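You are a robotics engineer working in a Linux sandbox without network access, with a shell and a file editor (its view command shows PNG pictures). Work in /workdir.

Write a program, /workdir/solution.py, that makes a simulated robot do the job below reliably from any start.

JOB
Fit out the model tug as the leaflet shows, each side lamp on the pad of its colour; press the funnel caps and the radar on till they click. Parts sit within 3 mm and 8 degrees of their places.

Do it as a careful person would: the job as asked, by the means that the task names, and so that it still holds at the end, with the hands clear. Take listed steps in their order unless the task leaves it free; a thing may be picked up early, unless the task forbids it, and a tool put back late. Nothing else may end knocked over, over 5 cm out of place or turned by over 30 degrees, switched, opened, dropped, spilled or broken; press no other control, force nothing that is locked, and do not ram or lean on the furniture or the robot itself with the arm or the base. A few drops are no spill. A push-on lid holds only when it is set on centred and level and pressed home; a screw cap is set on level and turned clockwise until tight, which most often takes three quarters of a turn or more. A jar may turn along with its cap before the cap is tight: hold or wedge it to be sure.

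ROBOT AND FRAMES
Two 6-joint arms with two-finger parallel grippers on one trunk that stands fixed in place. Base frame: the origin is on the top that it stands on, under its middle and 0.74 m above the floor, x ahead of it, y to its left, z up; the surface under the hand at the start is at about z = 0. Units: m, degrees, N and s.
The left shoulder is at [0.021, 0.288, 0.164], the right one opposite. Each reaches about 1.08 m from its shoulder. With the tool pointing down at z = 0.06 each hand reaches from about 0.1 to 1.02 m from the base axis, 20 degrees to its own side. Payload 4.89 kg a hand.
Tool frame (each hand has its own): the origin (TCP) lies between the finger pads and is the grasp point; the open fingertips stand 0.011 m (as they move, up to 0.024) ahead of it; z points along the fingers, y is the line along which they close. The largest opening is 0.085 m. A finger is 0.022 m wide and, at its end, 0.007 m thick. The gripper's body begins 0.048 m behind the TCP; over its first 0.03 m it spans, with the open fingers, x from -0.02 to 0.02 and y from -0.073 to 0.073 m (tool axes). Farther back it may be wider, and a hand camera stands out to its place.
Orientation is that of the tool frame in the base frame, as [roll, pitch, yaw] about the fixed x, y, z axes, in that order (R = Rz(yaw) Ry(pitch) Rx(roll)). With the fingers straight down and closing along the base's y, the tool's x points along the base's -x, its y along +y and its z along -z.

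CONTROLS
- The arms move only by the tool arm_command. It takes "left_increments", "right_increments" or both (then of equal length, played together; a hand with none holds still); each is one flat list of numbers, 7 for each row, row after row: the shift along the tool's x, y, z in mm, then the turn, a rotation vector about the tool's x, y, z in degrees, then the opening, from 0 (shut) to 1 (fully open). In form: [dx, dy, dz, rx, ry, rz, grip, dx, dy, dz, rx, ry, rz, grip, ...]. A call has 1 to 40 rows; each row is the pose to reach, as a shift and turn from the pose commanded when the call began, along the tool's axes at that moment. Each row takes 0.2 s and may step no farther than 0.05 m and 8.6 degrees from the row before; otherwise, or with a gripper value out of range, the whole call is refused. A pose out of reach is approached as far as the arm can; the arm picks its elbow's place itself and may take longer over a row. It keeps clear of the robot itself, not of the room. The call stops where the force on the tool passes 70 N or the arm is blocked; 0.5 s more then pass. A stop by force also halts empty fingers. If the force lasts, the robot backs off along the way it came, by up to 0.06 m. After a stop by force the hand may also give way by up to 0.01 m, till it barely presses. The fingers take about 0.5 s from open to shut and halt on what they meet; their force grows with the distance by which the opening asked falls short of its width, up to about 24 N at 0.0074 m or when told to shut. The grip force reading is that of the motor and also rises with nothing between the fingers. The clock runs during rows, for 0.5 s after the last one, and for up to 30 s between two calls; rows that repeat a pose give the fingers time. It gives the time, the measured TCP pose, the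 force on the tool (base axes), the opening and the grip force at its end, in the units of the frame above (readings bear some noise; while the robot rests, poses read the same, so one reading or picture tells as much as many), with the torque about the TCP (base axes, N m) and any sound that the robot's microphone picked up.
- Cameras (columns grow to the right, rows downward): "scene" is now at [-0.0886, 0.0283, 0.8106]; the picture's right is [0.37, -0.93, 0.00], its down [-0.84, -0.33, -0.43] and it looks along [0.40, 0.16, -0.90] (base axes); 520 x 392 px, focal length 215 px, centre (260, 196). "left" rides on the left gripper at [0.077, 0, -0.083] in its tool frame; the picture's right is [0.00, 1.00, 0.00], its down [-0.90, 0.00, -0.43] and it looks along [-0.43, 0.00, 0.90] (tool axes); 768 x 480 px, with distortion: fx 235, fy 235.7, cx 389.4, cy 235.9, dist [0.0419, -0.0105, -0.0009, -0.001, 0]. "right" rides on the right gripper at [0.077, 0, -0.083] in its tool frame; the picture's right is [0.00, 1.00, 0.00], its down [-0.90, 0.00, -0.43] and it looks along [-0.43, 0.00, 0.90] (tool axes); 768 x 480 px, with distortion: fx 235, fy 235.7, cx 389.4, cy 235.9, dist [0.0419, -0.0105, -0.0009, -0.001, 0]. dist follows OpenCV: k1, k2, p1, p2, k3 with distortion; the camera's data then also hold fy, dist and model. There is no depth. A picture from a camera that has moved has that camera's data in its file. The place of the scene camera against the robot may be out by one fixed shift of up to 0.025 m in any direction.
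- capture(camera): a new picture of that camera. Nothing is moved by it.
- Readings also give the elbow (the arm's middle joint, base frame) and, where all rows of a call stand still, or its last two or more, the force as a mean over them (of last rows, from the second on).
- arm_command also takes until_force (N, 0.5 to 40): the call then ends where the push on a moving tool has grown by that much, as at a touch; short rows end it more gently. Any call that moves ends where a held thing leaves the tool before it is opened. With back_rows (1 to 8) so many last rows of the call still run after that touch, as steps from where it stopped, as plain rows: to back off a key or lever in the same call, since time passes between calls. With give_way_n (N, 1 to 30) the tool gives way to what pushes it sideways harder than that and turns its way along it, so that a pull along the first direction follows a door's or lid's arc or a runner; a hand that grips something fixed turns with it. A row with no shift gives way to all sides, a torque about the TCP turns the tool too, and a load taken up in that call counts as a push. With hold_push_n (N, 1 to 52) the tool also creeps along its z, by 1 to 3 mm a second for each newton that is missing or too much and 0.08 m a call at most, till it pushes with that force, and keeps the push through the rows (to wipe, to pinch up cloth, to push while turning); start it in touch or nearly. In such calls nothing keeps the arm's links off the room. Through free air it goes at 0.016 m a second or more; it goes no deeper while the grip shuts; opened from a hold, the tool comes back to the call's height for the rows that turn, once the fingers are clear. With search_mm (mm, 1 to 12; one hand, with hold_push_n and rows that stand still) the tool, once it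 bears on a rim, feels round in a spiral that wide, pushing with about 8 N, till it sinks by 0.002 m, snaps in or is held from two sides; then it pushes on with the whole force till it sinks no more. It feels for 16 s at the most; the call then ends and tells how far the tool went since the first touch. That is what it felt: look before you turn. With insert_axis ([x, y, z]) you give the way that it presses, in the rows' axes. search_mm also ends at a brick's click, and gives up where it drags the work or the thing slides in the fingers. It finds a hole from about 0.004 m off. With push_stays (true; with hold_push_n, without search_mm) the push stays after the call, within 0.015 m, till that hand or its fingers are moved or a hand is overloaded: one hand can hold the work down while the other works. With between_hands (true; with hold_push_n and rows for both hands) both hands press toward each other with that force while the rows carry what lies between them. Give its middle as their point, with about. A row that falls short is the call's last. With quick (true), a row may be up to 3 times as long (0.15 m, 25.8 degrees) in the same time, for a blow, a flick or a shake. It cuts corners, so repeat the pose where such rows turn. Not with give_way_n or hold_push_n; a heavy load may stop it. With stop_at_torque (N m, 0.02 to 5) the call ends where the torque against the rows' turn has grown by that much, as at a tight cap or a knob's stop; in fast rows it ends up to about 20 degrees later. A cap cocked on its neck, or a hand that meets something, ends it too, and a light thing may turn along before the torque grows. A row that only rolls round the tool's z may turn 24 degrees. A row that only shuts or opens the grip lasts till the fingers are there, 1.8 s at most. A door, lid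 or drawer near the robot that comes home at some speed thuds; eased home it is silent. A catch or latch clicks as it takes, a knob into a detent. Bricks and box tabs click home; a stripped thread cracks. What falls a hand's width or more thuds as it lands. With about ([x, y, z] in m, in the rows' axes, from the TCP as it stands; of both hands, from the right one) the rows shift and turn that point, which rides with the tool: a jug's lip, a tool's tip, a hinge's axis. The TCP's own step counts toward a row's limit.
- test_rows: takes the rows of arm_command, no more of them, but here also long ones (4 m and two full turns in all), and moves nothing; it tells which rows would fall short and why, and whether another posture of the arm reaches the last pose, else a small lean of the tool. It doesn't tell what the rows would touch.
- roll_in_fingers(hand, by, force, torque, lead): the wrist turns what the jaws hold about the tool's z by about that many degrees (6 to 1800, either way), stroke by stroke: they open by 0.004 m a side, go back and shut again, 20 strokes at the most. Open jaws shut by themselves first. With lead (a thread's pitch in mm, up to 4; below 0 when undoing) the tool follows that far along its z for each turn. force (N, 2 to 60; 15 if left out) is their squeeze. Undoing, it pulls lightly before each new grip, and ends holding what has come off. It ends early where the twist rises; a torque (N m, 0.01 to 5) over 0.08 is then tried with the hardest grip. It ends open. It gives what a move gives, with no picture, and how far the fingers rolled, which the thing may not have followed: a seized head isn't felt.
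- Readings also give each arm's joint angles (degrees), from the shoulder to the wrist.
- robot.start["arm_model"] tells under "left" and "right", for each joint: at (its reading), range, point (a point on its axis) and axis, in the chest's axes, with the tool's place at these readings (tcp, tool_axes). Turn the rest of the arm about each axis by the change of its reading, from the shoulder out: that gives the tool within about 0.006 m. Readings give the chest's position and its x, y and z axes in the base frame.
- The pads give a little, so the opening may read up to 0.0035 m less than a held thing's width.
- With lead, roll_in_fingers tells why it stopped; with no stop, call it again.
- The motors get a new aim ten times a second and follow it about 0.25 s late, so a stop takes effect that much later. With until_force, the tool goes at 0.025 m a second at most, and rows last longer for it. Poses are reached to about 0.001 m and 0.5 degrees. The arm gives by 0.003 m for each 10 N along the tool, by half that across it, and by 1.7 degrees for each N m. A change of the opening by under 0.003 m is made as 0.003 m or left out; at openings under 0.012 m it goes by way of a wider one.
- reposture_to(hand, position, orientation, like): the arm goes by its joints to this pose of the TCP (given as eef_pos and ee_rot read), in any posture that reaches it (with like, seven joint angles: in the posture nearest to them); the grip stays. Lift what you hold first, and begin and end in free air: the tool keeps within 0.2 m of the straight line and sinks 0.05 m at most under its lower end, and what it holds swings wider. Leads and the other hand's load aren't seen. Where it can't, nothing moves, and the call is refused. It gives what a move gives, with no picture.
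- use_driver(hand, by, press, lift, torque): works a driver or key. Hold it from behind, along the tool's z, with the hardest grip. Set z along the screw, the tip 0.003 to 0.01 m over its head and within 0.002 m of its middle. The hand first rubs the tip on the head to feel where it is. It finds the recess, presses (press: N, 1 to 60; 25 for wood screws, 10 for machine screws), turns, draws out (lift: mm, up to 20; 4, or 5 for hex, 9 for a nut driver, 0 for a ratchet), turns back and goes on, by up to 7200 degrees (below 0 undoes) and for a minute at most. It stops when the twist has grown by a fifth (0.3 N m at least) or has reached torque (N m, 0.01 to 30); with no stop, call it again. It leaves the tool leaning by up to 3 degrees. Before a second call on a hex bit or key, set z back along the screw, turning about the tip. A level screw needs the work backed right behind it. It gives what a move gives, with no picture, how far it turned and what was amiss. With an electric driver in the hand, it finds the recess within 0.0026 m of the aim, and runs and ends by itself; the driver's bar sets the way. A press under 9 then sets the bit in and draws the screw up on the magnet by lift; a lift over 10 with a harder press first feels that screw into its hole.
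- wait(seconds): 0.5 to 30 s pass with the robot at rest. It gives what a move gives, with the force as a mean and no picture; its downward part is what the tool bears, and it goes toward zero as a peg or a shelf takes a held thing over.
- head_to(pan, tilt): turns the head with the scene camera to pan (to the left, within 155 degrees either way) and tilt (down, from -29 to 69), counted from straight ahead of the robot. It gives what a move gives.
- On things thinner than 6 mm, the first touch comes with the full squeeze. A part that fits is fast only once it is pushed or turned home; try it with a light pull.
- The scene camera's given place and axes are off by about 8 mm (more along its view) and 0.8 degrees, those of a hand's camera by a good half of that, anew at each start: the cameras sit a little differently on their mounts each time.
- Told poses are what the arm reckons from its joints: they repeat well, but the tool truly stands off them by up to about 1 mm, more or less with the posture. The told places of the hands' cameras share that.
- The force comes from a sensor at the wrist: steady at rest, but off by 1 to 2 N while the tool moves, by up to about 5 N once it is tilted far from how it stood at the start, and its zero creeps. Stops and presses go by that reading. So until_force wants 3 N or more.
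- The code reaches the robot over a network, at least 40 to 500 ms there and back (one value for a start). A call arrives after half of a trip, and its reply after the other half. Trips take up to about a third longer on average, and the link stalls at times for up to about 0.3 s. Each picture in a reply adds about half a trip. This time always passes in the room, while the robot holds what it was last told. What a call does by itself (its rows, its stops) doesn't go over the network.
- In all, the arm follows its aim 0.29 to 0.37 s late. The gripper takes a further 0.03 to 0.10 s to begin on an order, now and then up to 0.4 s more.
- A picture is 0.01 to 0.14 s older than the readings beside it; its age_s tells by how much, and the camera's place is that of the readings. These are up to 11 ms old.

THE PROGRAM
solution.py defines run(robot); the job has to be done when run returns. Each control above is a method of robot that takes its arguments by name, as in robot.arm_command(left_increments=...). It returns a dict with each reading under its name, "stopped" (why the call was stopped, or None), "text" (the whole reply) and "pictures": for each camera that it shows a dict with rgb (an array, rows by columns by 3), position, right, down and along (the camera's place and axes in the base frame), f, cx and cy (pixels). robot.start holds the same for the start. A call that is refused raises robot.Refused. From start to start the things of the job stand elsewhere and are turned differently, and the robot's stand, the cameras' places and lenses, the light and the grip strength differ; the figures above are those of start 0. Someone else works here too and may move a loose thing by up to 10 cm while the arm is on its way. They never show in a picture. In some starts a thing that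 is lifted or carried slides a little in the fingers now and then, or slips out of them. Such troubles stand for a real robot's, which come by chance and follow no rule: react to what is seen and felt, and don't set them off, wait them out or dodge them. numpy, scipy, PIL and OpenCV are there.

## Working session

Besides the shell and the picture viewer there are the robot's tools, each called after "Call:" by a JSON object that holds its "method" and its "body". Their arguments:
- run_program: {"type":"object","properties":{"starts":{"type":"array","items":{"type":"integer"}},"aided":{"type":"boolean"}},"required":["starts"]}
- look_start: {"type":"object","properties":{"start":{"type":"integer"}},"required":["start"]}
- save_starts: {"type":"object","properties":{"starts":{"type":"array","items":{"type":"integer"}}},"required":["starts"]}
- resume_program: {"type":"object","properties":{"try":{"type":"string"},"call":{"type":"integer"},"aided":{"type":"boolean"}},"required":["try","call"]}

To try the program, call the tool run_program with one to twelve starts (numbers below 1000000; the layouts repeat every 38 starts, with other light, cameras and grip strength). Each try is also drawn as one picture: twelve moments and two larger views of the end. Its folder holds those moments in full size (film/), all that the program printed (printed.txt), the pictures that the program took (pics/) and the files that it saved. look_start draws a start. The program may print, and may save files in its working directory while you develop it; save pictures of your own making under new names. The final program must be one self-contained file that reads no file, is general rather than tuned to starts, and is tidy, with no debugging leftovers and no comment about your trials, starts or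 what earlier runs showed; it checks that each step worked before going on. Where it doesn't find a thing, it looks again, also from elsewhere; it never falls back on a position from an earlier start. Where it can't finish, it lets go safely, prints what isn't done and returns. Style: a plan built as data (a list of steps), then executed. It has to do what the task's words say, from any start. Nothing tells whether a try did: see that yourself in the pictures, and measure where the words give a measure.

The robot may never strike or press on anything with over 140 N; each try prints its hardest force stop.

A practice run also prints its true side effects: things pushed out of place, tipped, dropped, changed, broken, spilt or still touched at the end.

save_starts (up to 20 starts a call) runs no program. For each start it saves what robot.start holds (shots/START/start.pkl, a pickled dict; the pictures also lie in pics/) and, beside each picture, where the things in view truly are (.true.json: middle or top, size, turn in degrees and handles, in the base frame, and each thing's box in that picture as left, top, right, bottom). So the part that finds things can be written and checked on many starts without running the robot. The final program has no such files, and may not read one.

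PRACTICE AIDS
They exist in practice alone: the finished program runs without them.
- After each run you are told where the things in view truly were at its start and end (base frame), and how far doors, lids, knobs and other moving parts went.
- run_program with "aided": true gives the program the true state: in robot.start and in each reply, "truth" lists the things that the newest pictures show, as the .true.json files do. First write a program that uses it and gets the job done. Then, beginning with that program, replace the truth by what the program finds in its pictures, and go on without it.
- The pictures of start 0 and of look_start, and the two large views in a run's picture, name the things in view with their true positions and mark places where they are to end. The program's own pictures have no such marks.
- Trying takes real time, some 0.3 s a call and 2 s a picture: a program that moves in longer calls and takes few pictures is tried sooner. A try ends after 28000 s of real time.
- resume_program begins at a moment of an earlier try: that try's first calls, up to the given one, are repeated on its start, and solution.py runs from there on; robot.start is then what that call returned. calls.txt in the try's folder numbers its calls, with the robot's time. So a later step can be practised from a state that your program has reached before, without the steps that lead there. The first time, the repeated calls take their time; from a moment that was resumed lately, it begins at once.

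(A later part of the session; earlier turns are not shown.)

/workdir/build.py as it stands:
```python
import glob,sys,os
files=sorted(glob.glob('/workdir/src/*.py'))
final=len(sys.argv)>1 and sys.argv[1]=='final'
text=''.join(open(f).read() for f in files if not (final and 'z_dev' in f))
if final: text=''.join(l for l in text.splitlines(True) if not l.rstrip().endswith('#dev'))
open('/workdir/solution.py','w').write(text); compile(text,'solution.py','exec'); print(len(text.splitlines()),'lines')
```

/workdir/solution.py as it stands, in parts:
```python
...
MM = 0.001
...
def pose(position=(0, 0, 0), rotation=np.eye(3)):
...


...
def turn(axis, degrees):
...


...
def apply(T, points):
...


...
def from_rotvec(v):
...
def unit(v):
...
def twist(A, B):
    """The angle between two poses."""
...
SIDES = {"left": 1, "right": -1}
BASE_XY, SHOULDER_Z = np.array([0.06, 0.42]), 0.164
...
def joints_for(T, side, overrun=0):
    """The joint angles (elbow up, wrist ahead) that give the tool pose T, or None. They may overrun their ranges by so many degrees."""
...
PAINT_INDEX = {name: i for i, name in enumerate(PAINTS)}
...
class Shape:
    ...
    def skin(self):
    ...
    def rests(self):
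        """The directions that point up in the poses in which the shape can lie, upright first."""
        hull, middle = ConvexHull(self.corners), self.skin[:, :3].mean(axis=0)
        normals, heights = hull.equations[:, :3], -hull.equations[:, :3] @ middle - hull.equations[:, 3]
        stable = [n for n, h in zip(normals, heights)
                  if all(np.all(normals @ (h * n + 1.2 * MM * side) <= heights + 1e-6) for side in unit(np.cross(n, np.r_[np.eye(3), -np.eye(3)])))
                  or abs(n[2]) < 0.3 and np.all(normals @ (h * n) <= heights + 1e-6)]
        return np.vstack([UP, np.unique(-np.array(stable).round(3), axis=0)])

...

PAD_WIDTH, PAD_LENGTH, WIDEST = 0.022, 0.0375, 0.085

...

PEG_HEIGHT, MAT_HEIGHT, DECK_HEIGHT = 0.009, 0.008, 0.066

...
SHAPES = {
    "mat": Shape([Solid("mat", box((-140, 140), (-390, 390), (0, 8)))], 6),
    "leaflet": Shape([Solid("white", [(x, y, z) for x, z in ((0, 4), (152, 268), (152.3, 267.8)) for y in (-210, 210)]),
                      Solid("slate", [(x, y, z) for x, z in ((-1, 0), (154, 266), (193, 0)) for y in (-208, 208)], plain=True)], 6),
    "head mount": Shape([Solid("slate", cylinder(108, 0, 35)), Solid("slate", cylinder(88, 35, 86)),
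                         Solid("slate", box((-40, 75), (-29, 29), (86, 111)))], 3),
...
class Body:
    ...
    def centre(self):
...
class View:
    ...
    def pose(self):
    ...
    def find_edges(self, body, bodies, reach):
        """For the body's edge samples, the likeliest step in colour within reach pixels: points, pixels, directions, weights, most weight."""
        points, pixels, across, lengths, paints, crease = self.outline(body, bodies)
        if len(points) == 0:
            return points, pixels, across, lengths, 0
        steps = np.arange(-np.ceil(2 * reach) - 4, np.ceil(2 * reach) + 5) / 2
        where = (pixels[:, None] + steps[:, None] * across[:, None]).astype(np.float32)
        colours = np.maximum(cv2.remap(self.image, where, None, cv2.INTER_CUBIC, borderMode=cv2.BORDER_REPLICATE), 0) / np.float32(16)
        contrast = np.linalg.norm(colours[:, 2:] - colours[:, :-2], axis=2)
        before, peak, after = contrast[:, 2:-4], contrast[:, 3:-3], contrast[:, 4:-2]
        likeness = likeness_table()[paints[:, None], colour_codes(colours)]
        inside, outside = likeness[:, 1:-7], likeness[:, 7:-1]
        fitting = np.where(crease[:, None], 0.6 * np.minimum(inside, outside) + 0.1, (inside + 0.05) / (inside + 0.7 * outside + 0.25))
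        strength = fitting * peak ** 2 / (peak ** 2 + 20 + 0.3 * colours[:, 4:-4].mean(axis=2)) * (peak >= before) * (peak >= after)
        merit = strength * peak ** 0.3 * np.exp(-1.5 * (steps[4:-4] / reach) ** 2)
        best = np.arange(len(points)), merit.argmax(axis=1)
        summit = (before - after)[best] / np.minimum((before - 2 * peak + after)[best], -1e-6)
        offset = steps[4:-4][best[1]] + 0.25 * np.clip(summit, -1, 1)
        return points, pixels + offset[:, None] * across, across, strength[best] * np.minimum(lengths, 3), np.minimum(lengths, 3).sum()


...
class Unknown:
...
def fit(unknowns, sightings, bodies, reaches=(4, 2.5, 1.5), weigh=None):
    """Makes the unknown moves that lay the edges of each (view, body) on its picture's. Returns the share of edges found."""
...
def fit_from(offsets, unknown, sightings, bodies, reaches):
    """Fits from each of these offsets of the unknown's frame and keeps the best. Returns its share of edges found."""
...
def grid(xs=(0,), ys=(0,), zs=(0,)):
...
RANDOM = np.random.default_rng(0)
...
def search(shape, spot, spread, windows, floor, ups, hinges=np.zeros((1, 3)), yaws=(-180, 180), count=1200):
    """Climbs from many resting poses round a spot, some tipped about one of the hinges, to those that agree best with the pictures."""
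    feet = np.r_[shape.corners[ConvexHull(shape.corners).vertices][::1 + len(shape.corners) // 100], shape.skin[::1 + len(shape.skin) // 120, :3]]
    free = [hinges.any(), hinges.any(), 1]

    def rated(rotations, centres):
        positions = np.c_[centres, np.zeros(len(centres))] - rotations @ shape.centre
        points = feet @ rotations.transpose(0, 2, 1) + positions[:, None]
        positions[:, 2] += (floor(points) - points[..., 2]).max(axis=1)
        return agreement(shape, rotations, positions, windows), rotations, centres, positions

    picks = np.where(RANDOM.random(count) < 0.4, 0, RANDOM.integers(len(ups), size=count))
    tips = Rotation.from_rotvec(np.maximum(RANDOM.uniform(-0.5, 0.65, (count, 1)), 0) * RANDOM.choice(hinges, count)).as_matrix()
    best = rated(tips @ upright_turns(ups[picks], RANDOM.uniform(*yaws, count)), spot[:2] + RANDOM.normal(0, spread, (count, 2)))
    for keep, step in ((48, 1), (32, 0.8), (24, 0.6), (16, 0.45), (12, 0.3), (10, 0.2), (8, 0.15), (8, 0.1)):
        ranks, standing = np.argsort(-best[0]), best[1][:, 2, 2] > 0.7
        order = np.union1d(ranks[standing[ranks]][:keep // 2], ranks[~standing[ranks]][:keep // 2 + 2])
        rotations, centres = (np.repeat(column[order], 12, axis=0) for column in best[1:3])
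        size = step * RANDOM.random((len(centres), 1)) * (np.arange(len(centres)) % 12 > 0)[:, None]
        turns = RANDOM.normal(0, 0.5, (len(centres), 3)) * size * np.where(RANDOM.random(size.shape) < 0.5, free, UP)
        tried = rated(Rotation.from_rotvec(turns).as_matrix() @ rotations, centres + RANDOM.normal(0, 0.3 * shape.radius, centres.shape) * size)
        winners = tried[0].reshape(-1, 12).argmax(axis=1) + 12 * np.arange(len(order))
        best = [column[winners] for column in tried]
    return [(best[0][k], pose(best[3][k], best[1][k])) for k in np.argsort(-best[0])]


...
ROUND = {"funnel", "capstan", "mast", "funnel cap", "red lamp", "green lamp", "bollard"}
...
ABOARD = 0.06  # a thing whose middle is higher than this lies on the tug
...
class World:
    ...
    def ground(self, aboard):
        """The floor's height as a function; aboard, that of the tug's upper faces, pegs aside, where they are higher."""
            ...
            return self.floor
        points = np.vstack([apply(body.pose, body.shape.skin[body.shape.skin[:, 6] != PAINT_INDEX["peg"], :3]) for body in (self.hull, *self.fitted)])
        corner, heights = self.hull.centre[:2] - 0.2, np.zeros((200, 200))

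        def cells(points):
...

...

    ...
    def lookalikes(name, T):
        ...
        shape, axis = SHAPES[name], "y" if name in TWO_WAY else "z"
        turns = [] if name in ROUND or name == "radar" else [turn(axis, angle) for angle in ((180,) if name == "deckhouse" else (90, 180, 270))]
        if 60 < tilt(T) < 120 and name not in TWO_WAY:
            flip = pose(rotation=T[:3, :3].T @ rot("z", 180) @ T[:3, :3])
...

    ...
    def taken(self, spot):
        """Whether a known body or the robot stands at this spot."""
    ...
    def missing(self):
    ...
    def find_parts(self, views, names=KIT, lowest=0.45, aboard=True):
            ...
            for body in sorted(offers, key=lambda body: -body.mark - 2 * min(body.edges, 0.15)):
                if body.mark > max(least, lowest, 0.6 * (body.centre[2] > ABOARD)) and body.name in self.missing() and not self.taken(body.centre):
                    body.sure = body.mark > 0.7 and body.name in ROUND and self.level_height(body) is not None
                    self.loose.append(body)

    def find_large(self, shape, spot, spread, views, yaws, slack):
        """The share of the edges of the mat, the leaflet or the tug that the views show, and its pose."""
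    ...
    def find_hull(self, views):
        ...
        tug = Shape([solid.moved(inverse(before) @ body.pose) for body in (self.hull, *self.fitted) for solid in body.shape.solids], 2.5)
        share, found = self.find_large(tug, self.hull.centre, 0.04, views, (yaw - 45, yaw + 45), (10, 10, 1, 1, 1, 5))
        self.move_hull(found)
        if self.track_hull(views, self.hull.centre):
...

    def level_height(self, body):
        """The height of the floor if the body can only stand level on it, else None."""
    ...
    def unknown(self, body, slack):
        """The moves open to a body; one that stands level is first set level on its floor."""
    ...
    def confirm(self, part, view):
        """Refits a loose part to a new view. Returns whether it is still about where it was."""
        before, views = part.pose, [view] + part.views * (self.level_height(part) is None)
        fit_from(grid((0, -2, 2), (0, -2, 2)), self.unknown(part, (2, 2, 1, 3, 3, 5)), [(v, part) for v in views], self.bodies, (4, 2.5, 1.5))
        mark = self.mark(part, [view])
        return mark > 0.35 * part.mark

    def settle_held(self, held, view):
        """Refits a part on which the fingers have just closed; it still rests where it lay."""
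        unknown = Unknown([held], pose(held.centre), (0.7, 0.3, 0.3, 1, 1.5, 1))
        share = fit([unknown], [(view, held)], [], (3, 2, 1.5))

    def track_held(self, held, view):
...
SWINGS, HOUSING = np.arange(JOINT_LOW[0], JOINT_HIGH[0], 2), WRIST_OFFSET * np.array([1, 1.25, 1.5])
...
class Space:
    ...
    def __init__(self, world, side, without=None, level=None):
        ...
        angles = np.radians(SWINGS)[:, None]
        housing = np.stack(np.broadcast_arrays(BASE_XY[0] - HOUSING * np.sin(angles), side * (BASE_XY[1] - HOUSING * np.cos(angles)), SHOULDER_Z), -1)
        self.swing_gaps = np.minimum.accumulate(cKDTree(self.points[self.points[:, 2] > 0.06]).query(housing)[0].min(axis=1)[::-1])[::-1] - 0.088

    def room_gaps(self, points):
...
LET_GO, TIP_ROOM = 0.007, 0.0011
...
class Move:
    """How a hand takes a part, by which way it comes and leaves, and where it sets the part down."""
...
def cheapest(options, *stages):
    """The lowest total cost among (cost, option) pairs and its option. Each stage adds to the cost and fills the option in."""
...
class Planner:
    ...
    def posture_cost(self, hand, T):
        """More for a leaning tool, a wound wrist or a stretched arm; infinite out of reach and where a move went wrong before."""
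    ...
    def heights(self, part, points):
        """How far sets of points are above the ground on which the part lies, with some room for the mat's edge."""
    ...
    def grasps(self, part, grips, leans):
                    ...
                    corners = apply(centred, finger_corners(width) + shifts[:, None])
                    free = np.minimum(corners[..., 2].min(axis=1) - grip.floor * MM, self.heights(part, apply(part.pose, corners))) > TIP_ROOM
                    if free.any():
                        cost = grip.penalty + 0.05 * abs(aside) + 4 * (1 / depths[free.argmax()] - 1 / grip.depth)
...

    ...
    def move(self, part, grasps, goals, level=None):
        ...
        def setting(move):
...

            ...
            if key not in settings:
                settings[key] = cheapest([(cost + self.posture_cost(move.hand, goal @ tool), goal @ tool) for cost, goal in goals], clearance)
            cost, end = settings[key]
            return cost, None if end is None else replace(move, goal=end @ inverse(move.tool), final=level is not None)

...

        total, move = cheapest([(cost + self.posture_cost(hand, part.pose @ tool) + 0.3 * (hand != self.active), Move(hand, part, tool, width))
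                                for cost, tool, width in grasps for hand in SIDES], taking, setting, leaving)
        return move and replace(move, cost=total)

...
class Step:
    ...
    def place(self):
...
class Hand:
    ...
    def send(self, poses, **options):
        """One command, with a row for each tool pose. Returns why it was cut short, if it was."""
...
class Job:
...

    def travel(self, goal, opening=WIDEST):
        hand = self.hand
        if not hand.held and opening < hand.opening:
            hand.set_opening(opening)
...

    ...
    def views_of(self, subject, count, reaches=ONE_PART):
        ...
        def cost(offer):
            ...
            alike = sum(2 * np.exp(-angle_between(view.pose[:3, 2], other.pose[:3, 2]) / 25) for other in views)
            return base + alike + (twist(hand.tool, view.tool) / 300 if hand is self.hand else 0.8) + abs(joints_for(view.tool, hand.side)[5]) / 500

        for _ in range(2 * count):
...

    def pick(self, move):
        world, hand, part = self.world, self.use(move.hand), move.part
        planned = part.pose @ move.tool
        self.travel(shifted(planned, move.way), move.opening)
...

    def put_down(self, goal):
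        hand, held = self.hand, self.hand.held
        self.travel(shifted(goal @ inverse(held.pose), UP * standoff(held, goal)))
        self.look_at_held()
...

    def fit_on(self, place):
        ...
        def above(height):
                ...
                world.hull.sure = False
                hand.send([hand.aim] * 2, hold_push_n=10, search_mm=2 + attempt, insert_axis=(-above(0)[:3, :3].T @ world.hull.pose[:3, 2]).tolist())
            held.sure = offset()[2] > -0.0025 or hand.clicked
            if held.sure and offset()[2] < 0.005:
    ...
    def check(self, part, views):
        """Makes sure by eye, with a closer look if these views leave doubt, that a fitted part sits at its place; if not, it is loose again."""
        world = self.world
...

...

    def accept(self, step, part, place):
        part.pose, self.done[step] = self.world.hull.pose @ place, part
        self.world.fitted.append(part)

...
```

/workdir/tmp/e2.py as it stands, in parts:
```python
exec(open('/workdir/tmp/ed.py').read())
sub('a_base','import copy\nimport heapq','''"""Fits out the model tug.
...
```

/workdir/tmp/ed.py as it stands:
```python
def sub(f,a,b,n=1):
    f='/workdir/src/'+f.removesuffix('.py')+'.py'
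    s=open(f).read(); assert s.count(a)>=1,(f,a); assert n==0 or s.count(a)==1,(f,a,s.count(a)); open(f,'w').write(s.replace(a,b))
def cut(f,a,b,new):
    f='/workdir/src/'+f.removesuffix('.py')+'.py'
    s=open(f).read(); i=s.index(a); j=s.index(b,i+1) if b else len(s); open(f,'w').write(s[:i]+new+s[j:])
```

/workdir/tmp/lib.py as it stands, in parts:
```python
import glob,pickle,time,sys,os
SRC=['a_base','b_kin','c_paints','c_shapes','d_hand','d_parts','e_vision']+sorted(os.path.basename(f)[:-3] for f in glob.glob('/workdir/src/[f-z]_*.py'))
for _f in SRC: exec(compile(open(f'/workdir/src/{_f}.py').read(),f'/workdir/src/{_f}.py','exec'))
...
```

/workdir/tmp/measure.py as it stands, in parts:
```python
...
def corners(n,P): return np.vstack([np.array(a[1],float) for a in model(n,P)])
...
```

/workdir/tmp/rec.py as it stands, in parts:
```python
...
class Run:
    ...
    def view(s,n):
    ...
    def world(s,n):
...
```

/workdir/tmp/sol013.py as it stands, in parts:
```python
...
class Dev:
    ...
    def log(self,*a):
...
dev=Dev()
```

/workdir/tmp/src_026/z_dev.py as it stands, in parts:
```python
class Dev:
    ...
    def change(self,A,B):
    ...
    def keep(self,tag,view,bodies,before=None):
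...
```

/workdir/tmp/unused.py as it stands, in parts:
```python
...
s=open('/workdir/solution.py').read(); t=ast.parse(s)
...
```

```bash
cd /workdir; export OMP_NUM_THREADS=1; cat > tmp/e3.py <<'E'
exec(open('/workdir/tmp/ed.py').read())
sub('d_hand','PAD_WIDTH, PAD_LENGTH, WIDEST = 0.022, 0.0375, 0.085','WIDEST = 0.085')
sub('d_parts','PEG_HEIGHT, MAT_HEIGHT, DECK_HEIGHT = 0.009, 0.008, 0.066','PEG_HEIGHT, MAT_HEIGHT = 0.009, 0.008')
sub('c_shapes','''        stable = [n for n, h in zip(normals, heights)
                  if all(np.all(normals @ (h * n + 1.2 * MM * side) <= heights + 1e-6) for side in unit(np.cross(n, np.r_[np.eye(3), -np.eye(3)])))
''','''        axes = np.r_[np.eye(3), -np.eye(3)]
        stable = [n for n, h in zip(normals, heights)
                  if all(np.all(normals @ (h * n + 1.2 * MM * side) <= heights + 1e-6) for side in unit(np.cross(n, axes)))
''')
sub('e_vision','''        """For the body's edge samples, the likeliest step in colour within reach pixels: points, pixels, directions, weights, most weight."""''',
'''        """For the body's edge samples, the likeliest step in colour within reach pixels.

        Returns points, pixels, directions, weights and the most that the weights could add up to."""''')
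sub('f_search','''    feet = np.r_[shape.corners[ConvexHull(shape.corners).vertices][::1 + len(shape.corners) // 100], shape.skin[::1 + len(shape.skin) // 120, :3]]
''','''    feet = np.r_[shape.corners[ConvexHull(shape.corners).vertices][::1 + len(shape.corners) // 100],
                 shape.skin[::1 + len(shape.skin) // 120, :3]]
''')
sub('f_search','''        tried = rated(Rotation.from_rotvec(turns).as_matrix() @ rotations, centres + RANDOM.normal(0, 0.3 * shape.radius, centres.shape) * size)
''','''        shifts = RANDOM.normal(0, 0.3 * shape.radius, centres.shape) * size
        tried = rated(Rotation.from_rotvec(turns).as_matrix() @ rotations, centres + shifts)
''')
sub('g_world','''        points = np.vstack([apply(body.pose, body.shape.skin[body.shape.skin[:, 6] != PAINT_INDEX["peg"], :3]) for body in (self.hull, *self.fitted)])
''','''        points = np.vstack([apply(body.pose, body.shape.skin[body.shape.skin[:, 6] != PAINT_INDEX["peg"], :3])
                            for body in (self.hull, *self.fitted)])
''')
sub('g_world','''        turns = [] if name in ROUND or name == "radar" else [turn(axis, angle) for angle in ((180,) if name == "deckhouse" else (90, 180, 270))]
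''','''        angles = () if name in ROUND or name == "radar" else (180,) if name == "deckhouse" else (90, 180, 270)
        turns = [turn(axis, angle) for angle in angles]
''')
sub('g_world','''                if body.mark > max(least, lowest, 0.6 * (body.centre[2] > ABOARD)) and body.name in self.missing() and not self.taken(body.centre):
''','''                needed = max(least, lowest, 0.6 * (body.centre[2] > ABOARD))
                if body.mark > needed and body.name in self.missing() and not self.taken(body.centre):
''')
sub('g_world','''        before, views = part.pose, [view] + part.views * (self.level_height(part) is None)
        fit_from(grid((0, -2, 2), (0, -2, 2)), self.unknown(part, (2, 2, 1, 3, 3, 5)), [(v, part) for v in views], self.bodies, (4, 2.5, 1.5))
        mark = self.mark(part, [view])
        dev.log("confirm", mark, part.mark, dev.change(before, part.pose))  #dev
        dev.keep("confirm", view, [part], before)  #dev
        return mark > 0.35 * part.mark
''','''        before = part.pose  #dev
        sightings = [(each, part) for each in [view] + part.views * (self.level_height(part) is None)]
        fit_from(grid((0, -2, 2), (0, -2, 2)), self.unknown(part, (2, 2, 1, 3, 3, 5)), sightings, self.bodies, (4, 2.5, 1.5))
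        dev.log("confirm", self.mark(part, [view]), part.mark, dev.change(before, part.pose))  #dev
        dev.keep("confirm", view, [part], before)  #dev
        return self.mark(part, [view]) > 0.35 * part.mark
''')
sub('g_world','''        share = fit([unknown], [(view, held)], [], (3, 2, 1.5))
        dev.log("settled", share, unknown''','''        fit([unknown], [(view, held)], [], (3, 2, 1.5))
        dev.log("settled", 0, unknown''')
sub('g_world','''        share, found = self.find_large(tug, self.hull.centre, 0.04, views, (yaw - 45, yaw + 45), (10, 10, 1, 1, 1, 5))
        dev.log("FIND HULL", share, dev''','''        _, found = self.find_large(tug, self.hull.centre, 0.04, views, (yaw - 45, yaw + 45), (10, 10, 1, 1, 1, 5))
        dev.log("FIND HULL", _, dev''')
sub('h_space','''        housing = np.stack(np.broadcast_arrays(BASE_XY[0] - HOUSING * np.sin(angles), side * (BASE_XY[1] - HOUSING * np.cos(angles)), SHOULDER_Z), -1)
        self.swing_gaps = np.minimum.accumulate(cKDTree(self.points[self.points[:, 2] > 0.06]).query(housing)[0].min(axis=1)[::-1])[::-1] - 0.088
''','''        x, y = BASE_XY[0] - HOUSING * np.sin(angles), side * (BASE_XY[1] - HOUSING * np.cos(angles))
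        housing = np.stack(np.broadcast_arrays(x, y, SHOULDER_Z), -1)
        gaps = cKDTree(self.points[self.points[:, 2] > 0.06]).query(housing)[0].min(axis=1) - 0.088
        self.swing_gaps = np.minimum.accumulate(gaps[::-1])[::-1]
''')
sub('i_moves','''                    free = np.minimum(corners[..., 2].min(axis=1) - grip.floor * MM, self.heights(part, apply(part.pose, corners))) > TIP_ROOM
''','''                    above_floor = corners[..., 2].min(axis=1) - grip.floor * MM
                    free = np.minimum(above_floor, self.heights(part, apply(part.pose, corners))) > TIP_ROOM
''')
sub('i_moves','''                settings[key] = cheapest([(cost + self.posture_cost(move.hand, goal @ tool), goal @ tool) for cost, goal in goals], clearance)
''','''                ends = [(cost + self.posture_cost(move.hand, goal @ tool), goal @ tool) for cost, goal in goals]
                settings[key] = cheapest(ends, clearance)
''')
sub('i_moves','''        total, move = cheapest([(cost + self.posture_cost(hand, part.pose @ tool) + 0.3 * (hand != self.active), Move(hand, part, tool, width))
                                for cost, tool, width in grasps for hand in SIDES], taking, setting, leaving)
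''','''        options = [(cost + self.posture_cost(hand, part.pose @ tool) + 0.3 * (hand != self.active), Move(hand, part, tool, width))
                   for cost, tool, width in grasps for hand in SIDES]
        total, move = cheapest(options, taking, setting, leaving)
''')
sub('l_job','''            return base + alike + (twist(hand.tool, view.tool) / 300 if hand is self.hand else 0.8) + abs(joints_for(view.tool, hand.side)[5]) / 500
''','''            way = twist(hand.tool, view.tool) / 300 if hand is self.hand else 0.8
            return base + alike + way + abs(joints_for(view.tool, hand.side)[5]) / 500
''')
sub('l_job','''                hand.send([hand.aim] * 2, hold_push_n=10, search_mm=2 + attempt, insert_axis=(-above(0)[:3, :3].T @ world.hull.pose[:3, 2]).tolist())
''','''                down = -above(0)[:3, :3].T @ world.hull.pose[:3, 2]
                hand.send([hand.aim] * 2, hold_push_n=10, search_mm=2 + attempt, insert_axis=down.tolist())
''')
sub('l_job','''        """Makes sure by eye, with a closer look if these views leave doubt, that a fitted part sits at its place; if not, it is loose again."""''',
'''        """Makes sure that a fitted part sits at its place, from closer by if these views leave doubt; if not, it is loose again."""''')
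sub('l_job','''    def pick(self, move):
''','''    def pick(self, move):
        """Takes a loose part, after a last look at it from just above, and lifts it."""
''')
sub('l_job','''    def put_down(self, goal):
''','''    def put_down(self, goal):
        """Lowers the held part till it touches the mat at this pose, and leaves it there."""
''')
sub('l_job','''    def travel(self, goal, opening=WIDEST):
''','''    def travel(self, goal, opening=WIDEST):
        """Brings the working hand to a tool pose by a clear way; an empty hand takes this opening."""
''')
sub('l_job','''    def accept(self, step, part, place):
''','''    def accept(self, step, part, place):
        """Counts a part as fitted at its place."""
''')
E
python3 tmp/e3.py; python3 build.py final; python3 tmp/unused.py; python3 -c "
import importlib.util,time
t=time.time(); s=importlib.util.spec_from_file_location('s','/workdir/solution.py'); import sys; m=importlib.util.module_from_spec(s); sys.modules['s']=m; s.loader.exec_module(m); print(time.time()-t, m.SHAPES['winch'].rests.shape)"; grep -n '#' solution.py | cut -c1-170
```

```text
2061 lines
once: ['run']
likeness_table {'row'}
attrs never read set()
2061 Counter({120: 77, 130: 52, 140: 1})
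[]
0.6824684143066406 (7, 3)
23:# ---------------------------------------------------------------- poses (4 x 4 matrices)
113:# ---------------------------------------------------------------- the arms' kinematics
120:OVERRUN = 60  # goals are chosen within the ranges above, but an arm may find itself this far outside them
174:# ---------------------------------------------------------------- colours
176:# How each paint looks from shade to full light: red, green, blue and the spread of its hue in per cent.
225:# ---------------------------------------------------------------- shapes, made of convex pieces (given in mm)
364:# ---------------------------------------------------------------- the hand, in its tool frame
397:# ---------------------------------------------------------------- the kit: origins at the foot, x toward the bow, z up
473:# ---------------------------------------------------------------- pictures
616:# ---------------------------------------------------------------- fitting shapes to edges
706:# ---------------------------------------------------------------- searching for a shape by its colours
800:# ---------------------------------------------------------------- what is where
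806:SWIVELS = {"searchlight": 360, "radar": 180}  # parts that can turn on their peg, and after what turn they look the same
807:ABOARD = 0.06  # a thing whose middle is higher than this lies on the tug
1133:# ---------------------------------------------------------------- keeping clear
1137:HEAD = [((0, 0, 0.11), (-0.11, 0, 0.8), 0.02), ((-0.09, 0, 0.78), (-0.09, 0, 0.85), 0.08)]  # post and housing: from, to, radius
1201:        # The shoulder's housing swings low over the table: the narrowest gap on the way to each angle of the first joint.
1275:# ---------------------------------------------------------------- choosing grasps
1311:# Grips that serve only to fetch a part out of a corner or to stand it up.
1317:TIGHT = 4  # a move that costs more than this has little room
1318:# Leans of the tool against a part's axis, to fit it and to stand it up.
1327:    tool: np.ndarray  # in the part's frame
1539:# ---------------------------------------------------------------- the plan
1554:# In the leaflet's order.
1569:# ---------------------------------------------------------------- driving a hand
1648:# ---------------------------------------------------------------- doing the job
1650:# Where the left hand's camera stands to survey the table, with the tool's yaw and lean; the right hand mirrors it.
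1654:ONE_PART, WHOLE_TUG = (0.17, 0.2, 0.24, 0.3), (0.3, 0.37, 0.43)  # distances to look from
1662:        self.done = {}  # for each step that is done, its part
1663:        self.way_out = None  # the pose to which the working hand withdraws while it is down among the things
1665:    # Moving about: one hand works while the other is parked.
1690:    # Looking.
1803:    # Handling.
1965:    # The steps.
```

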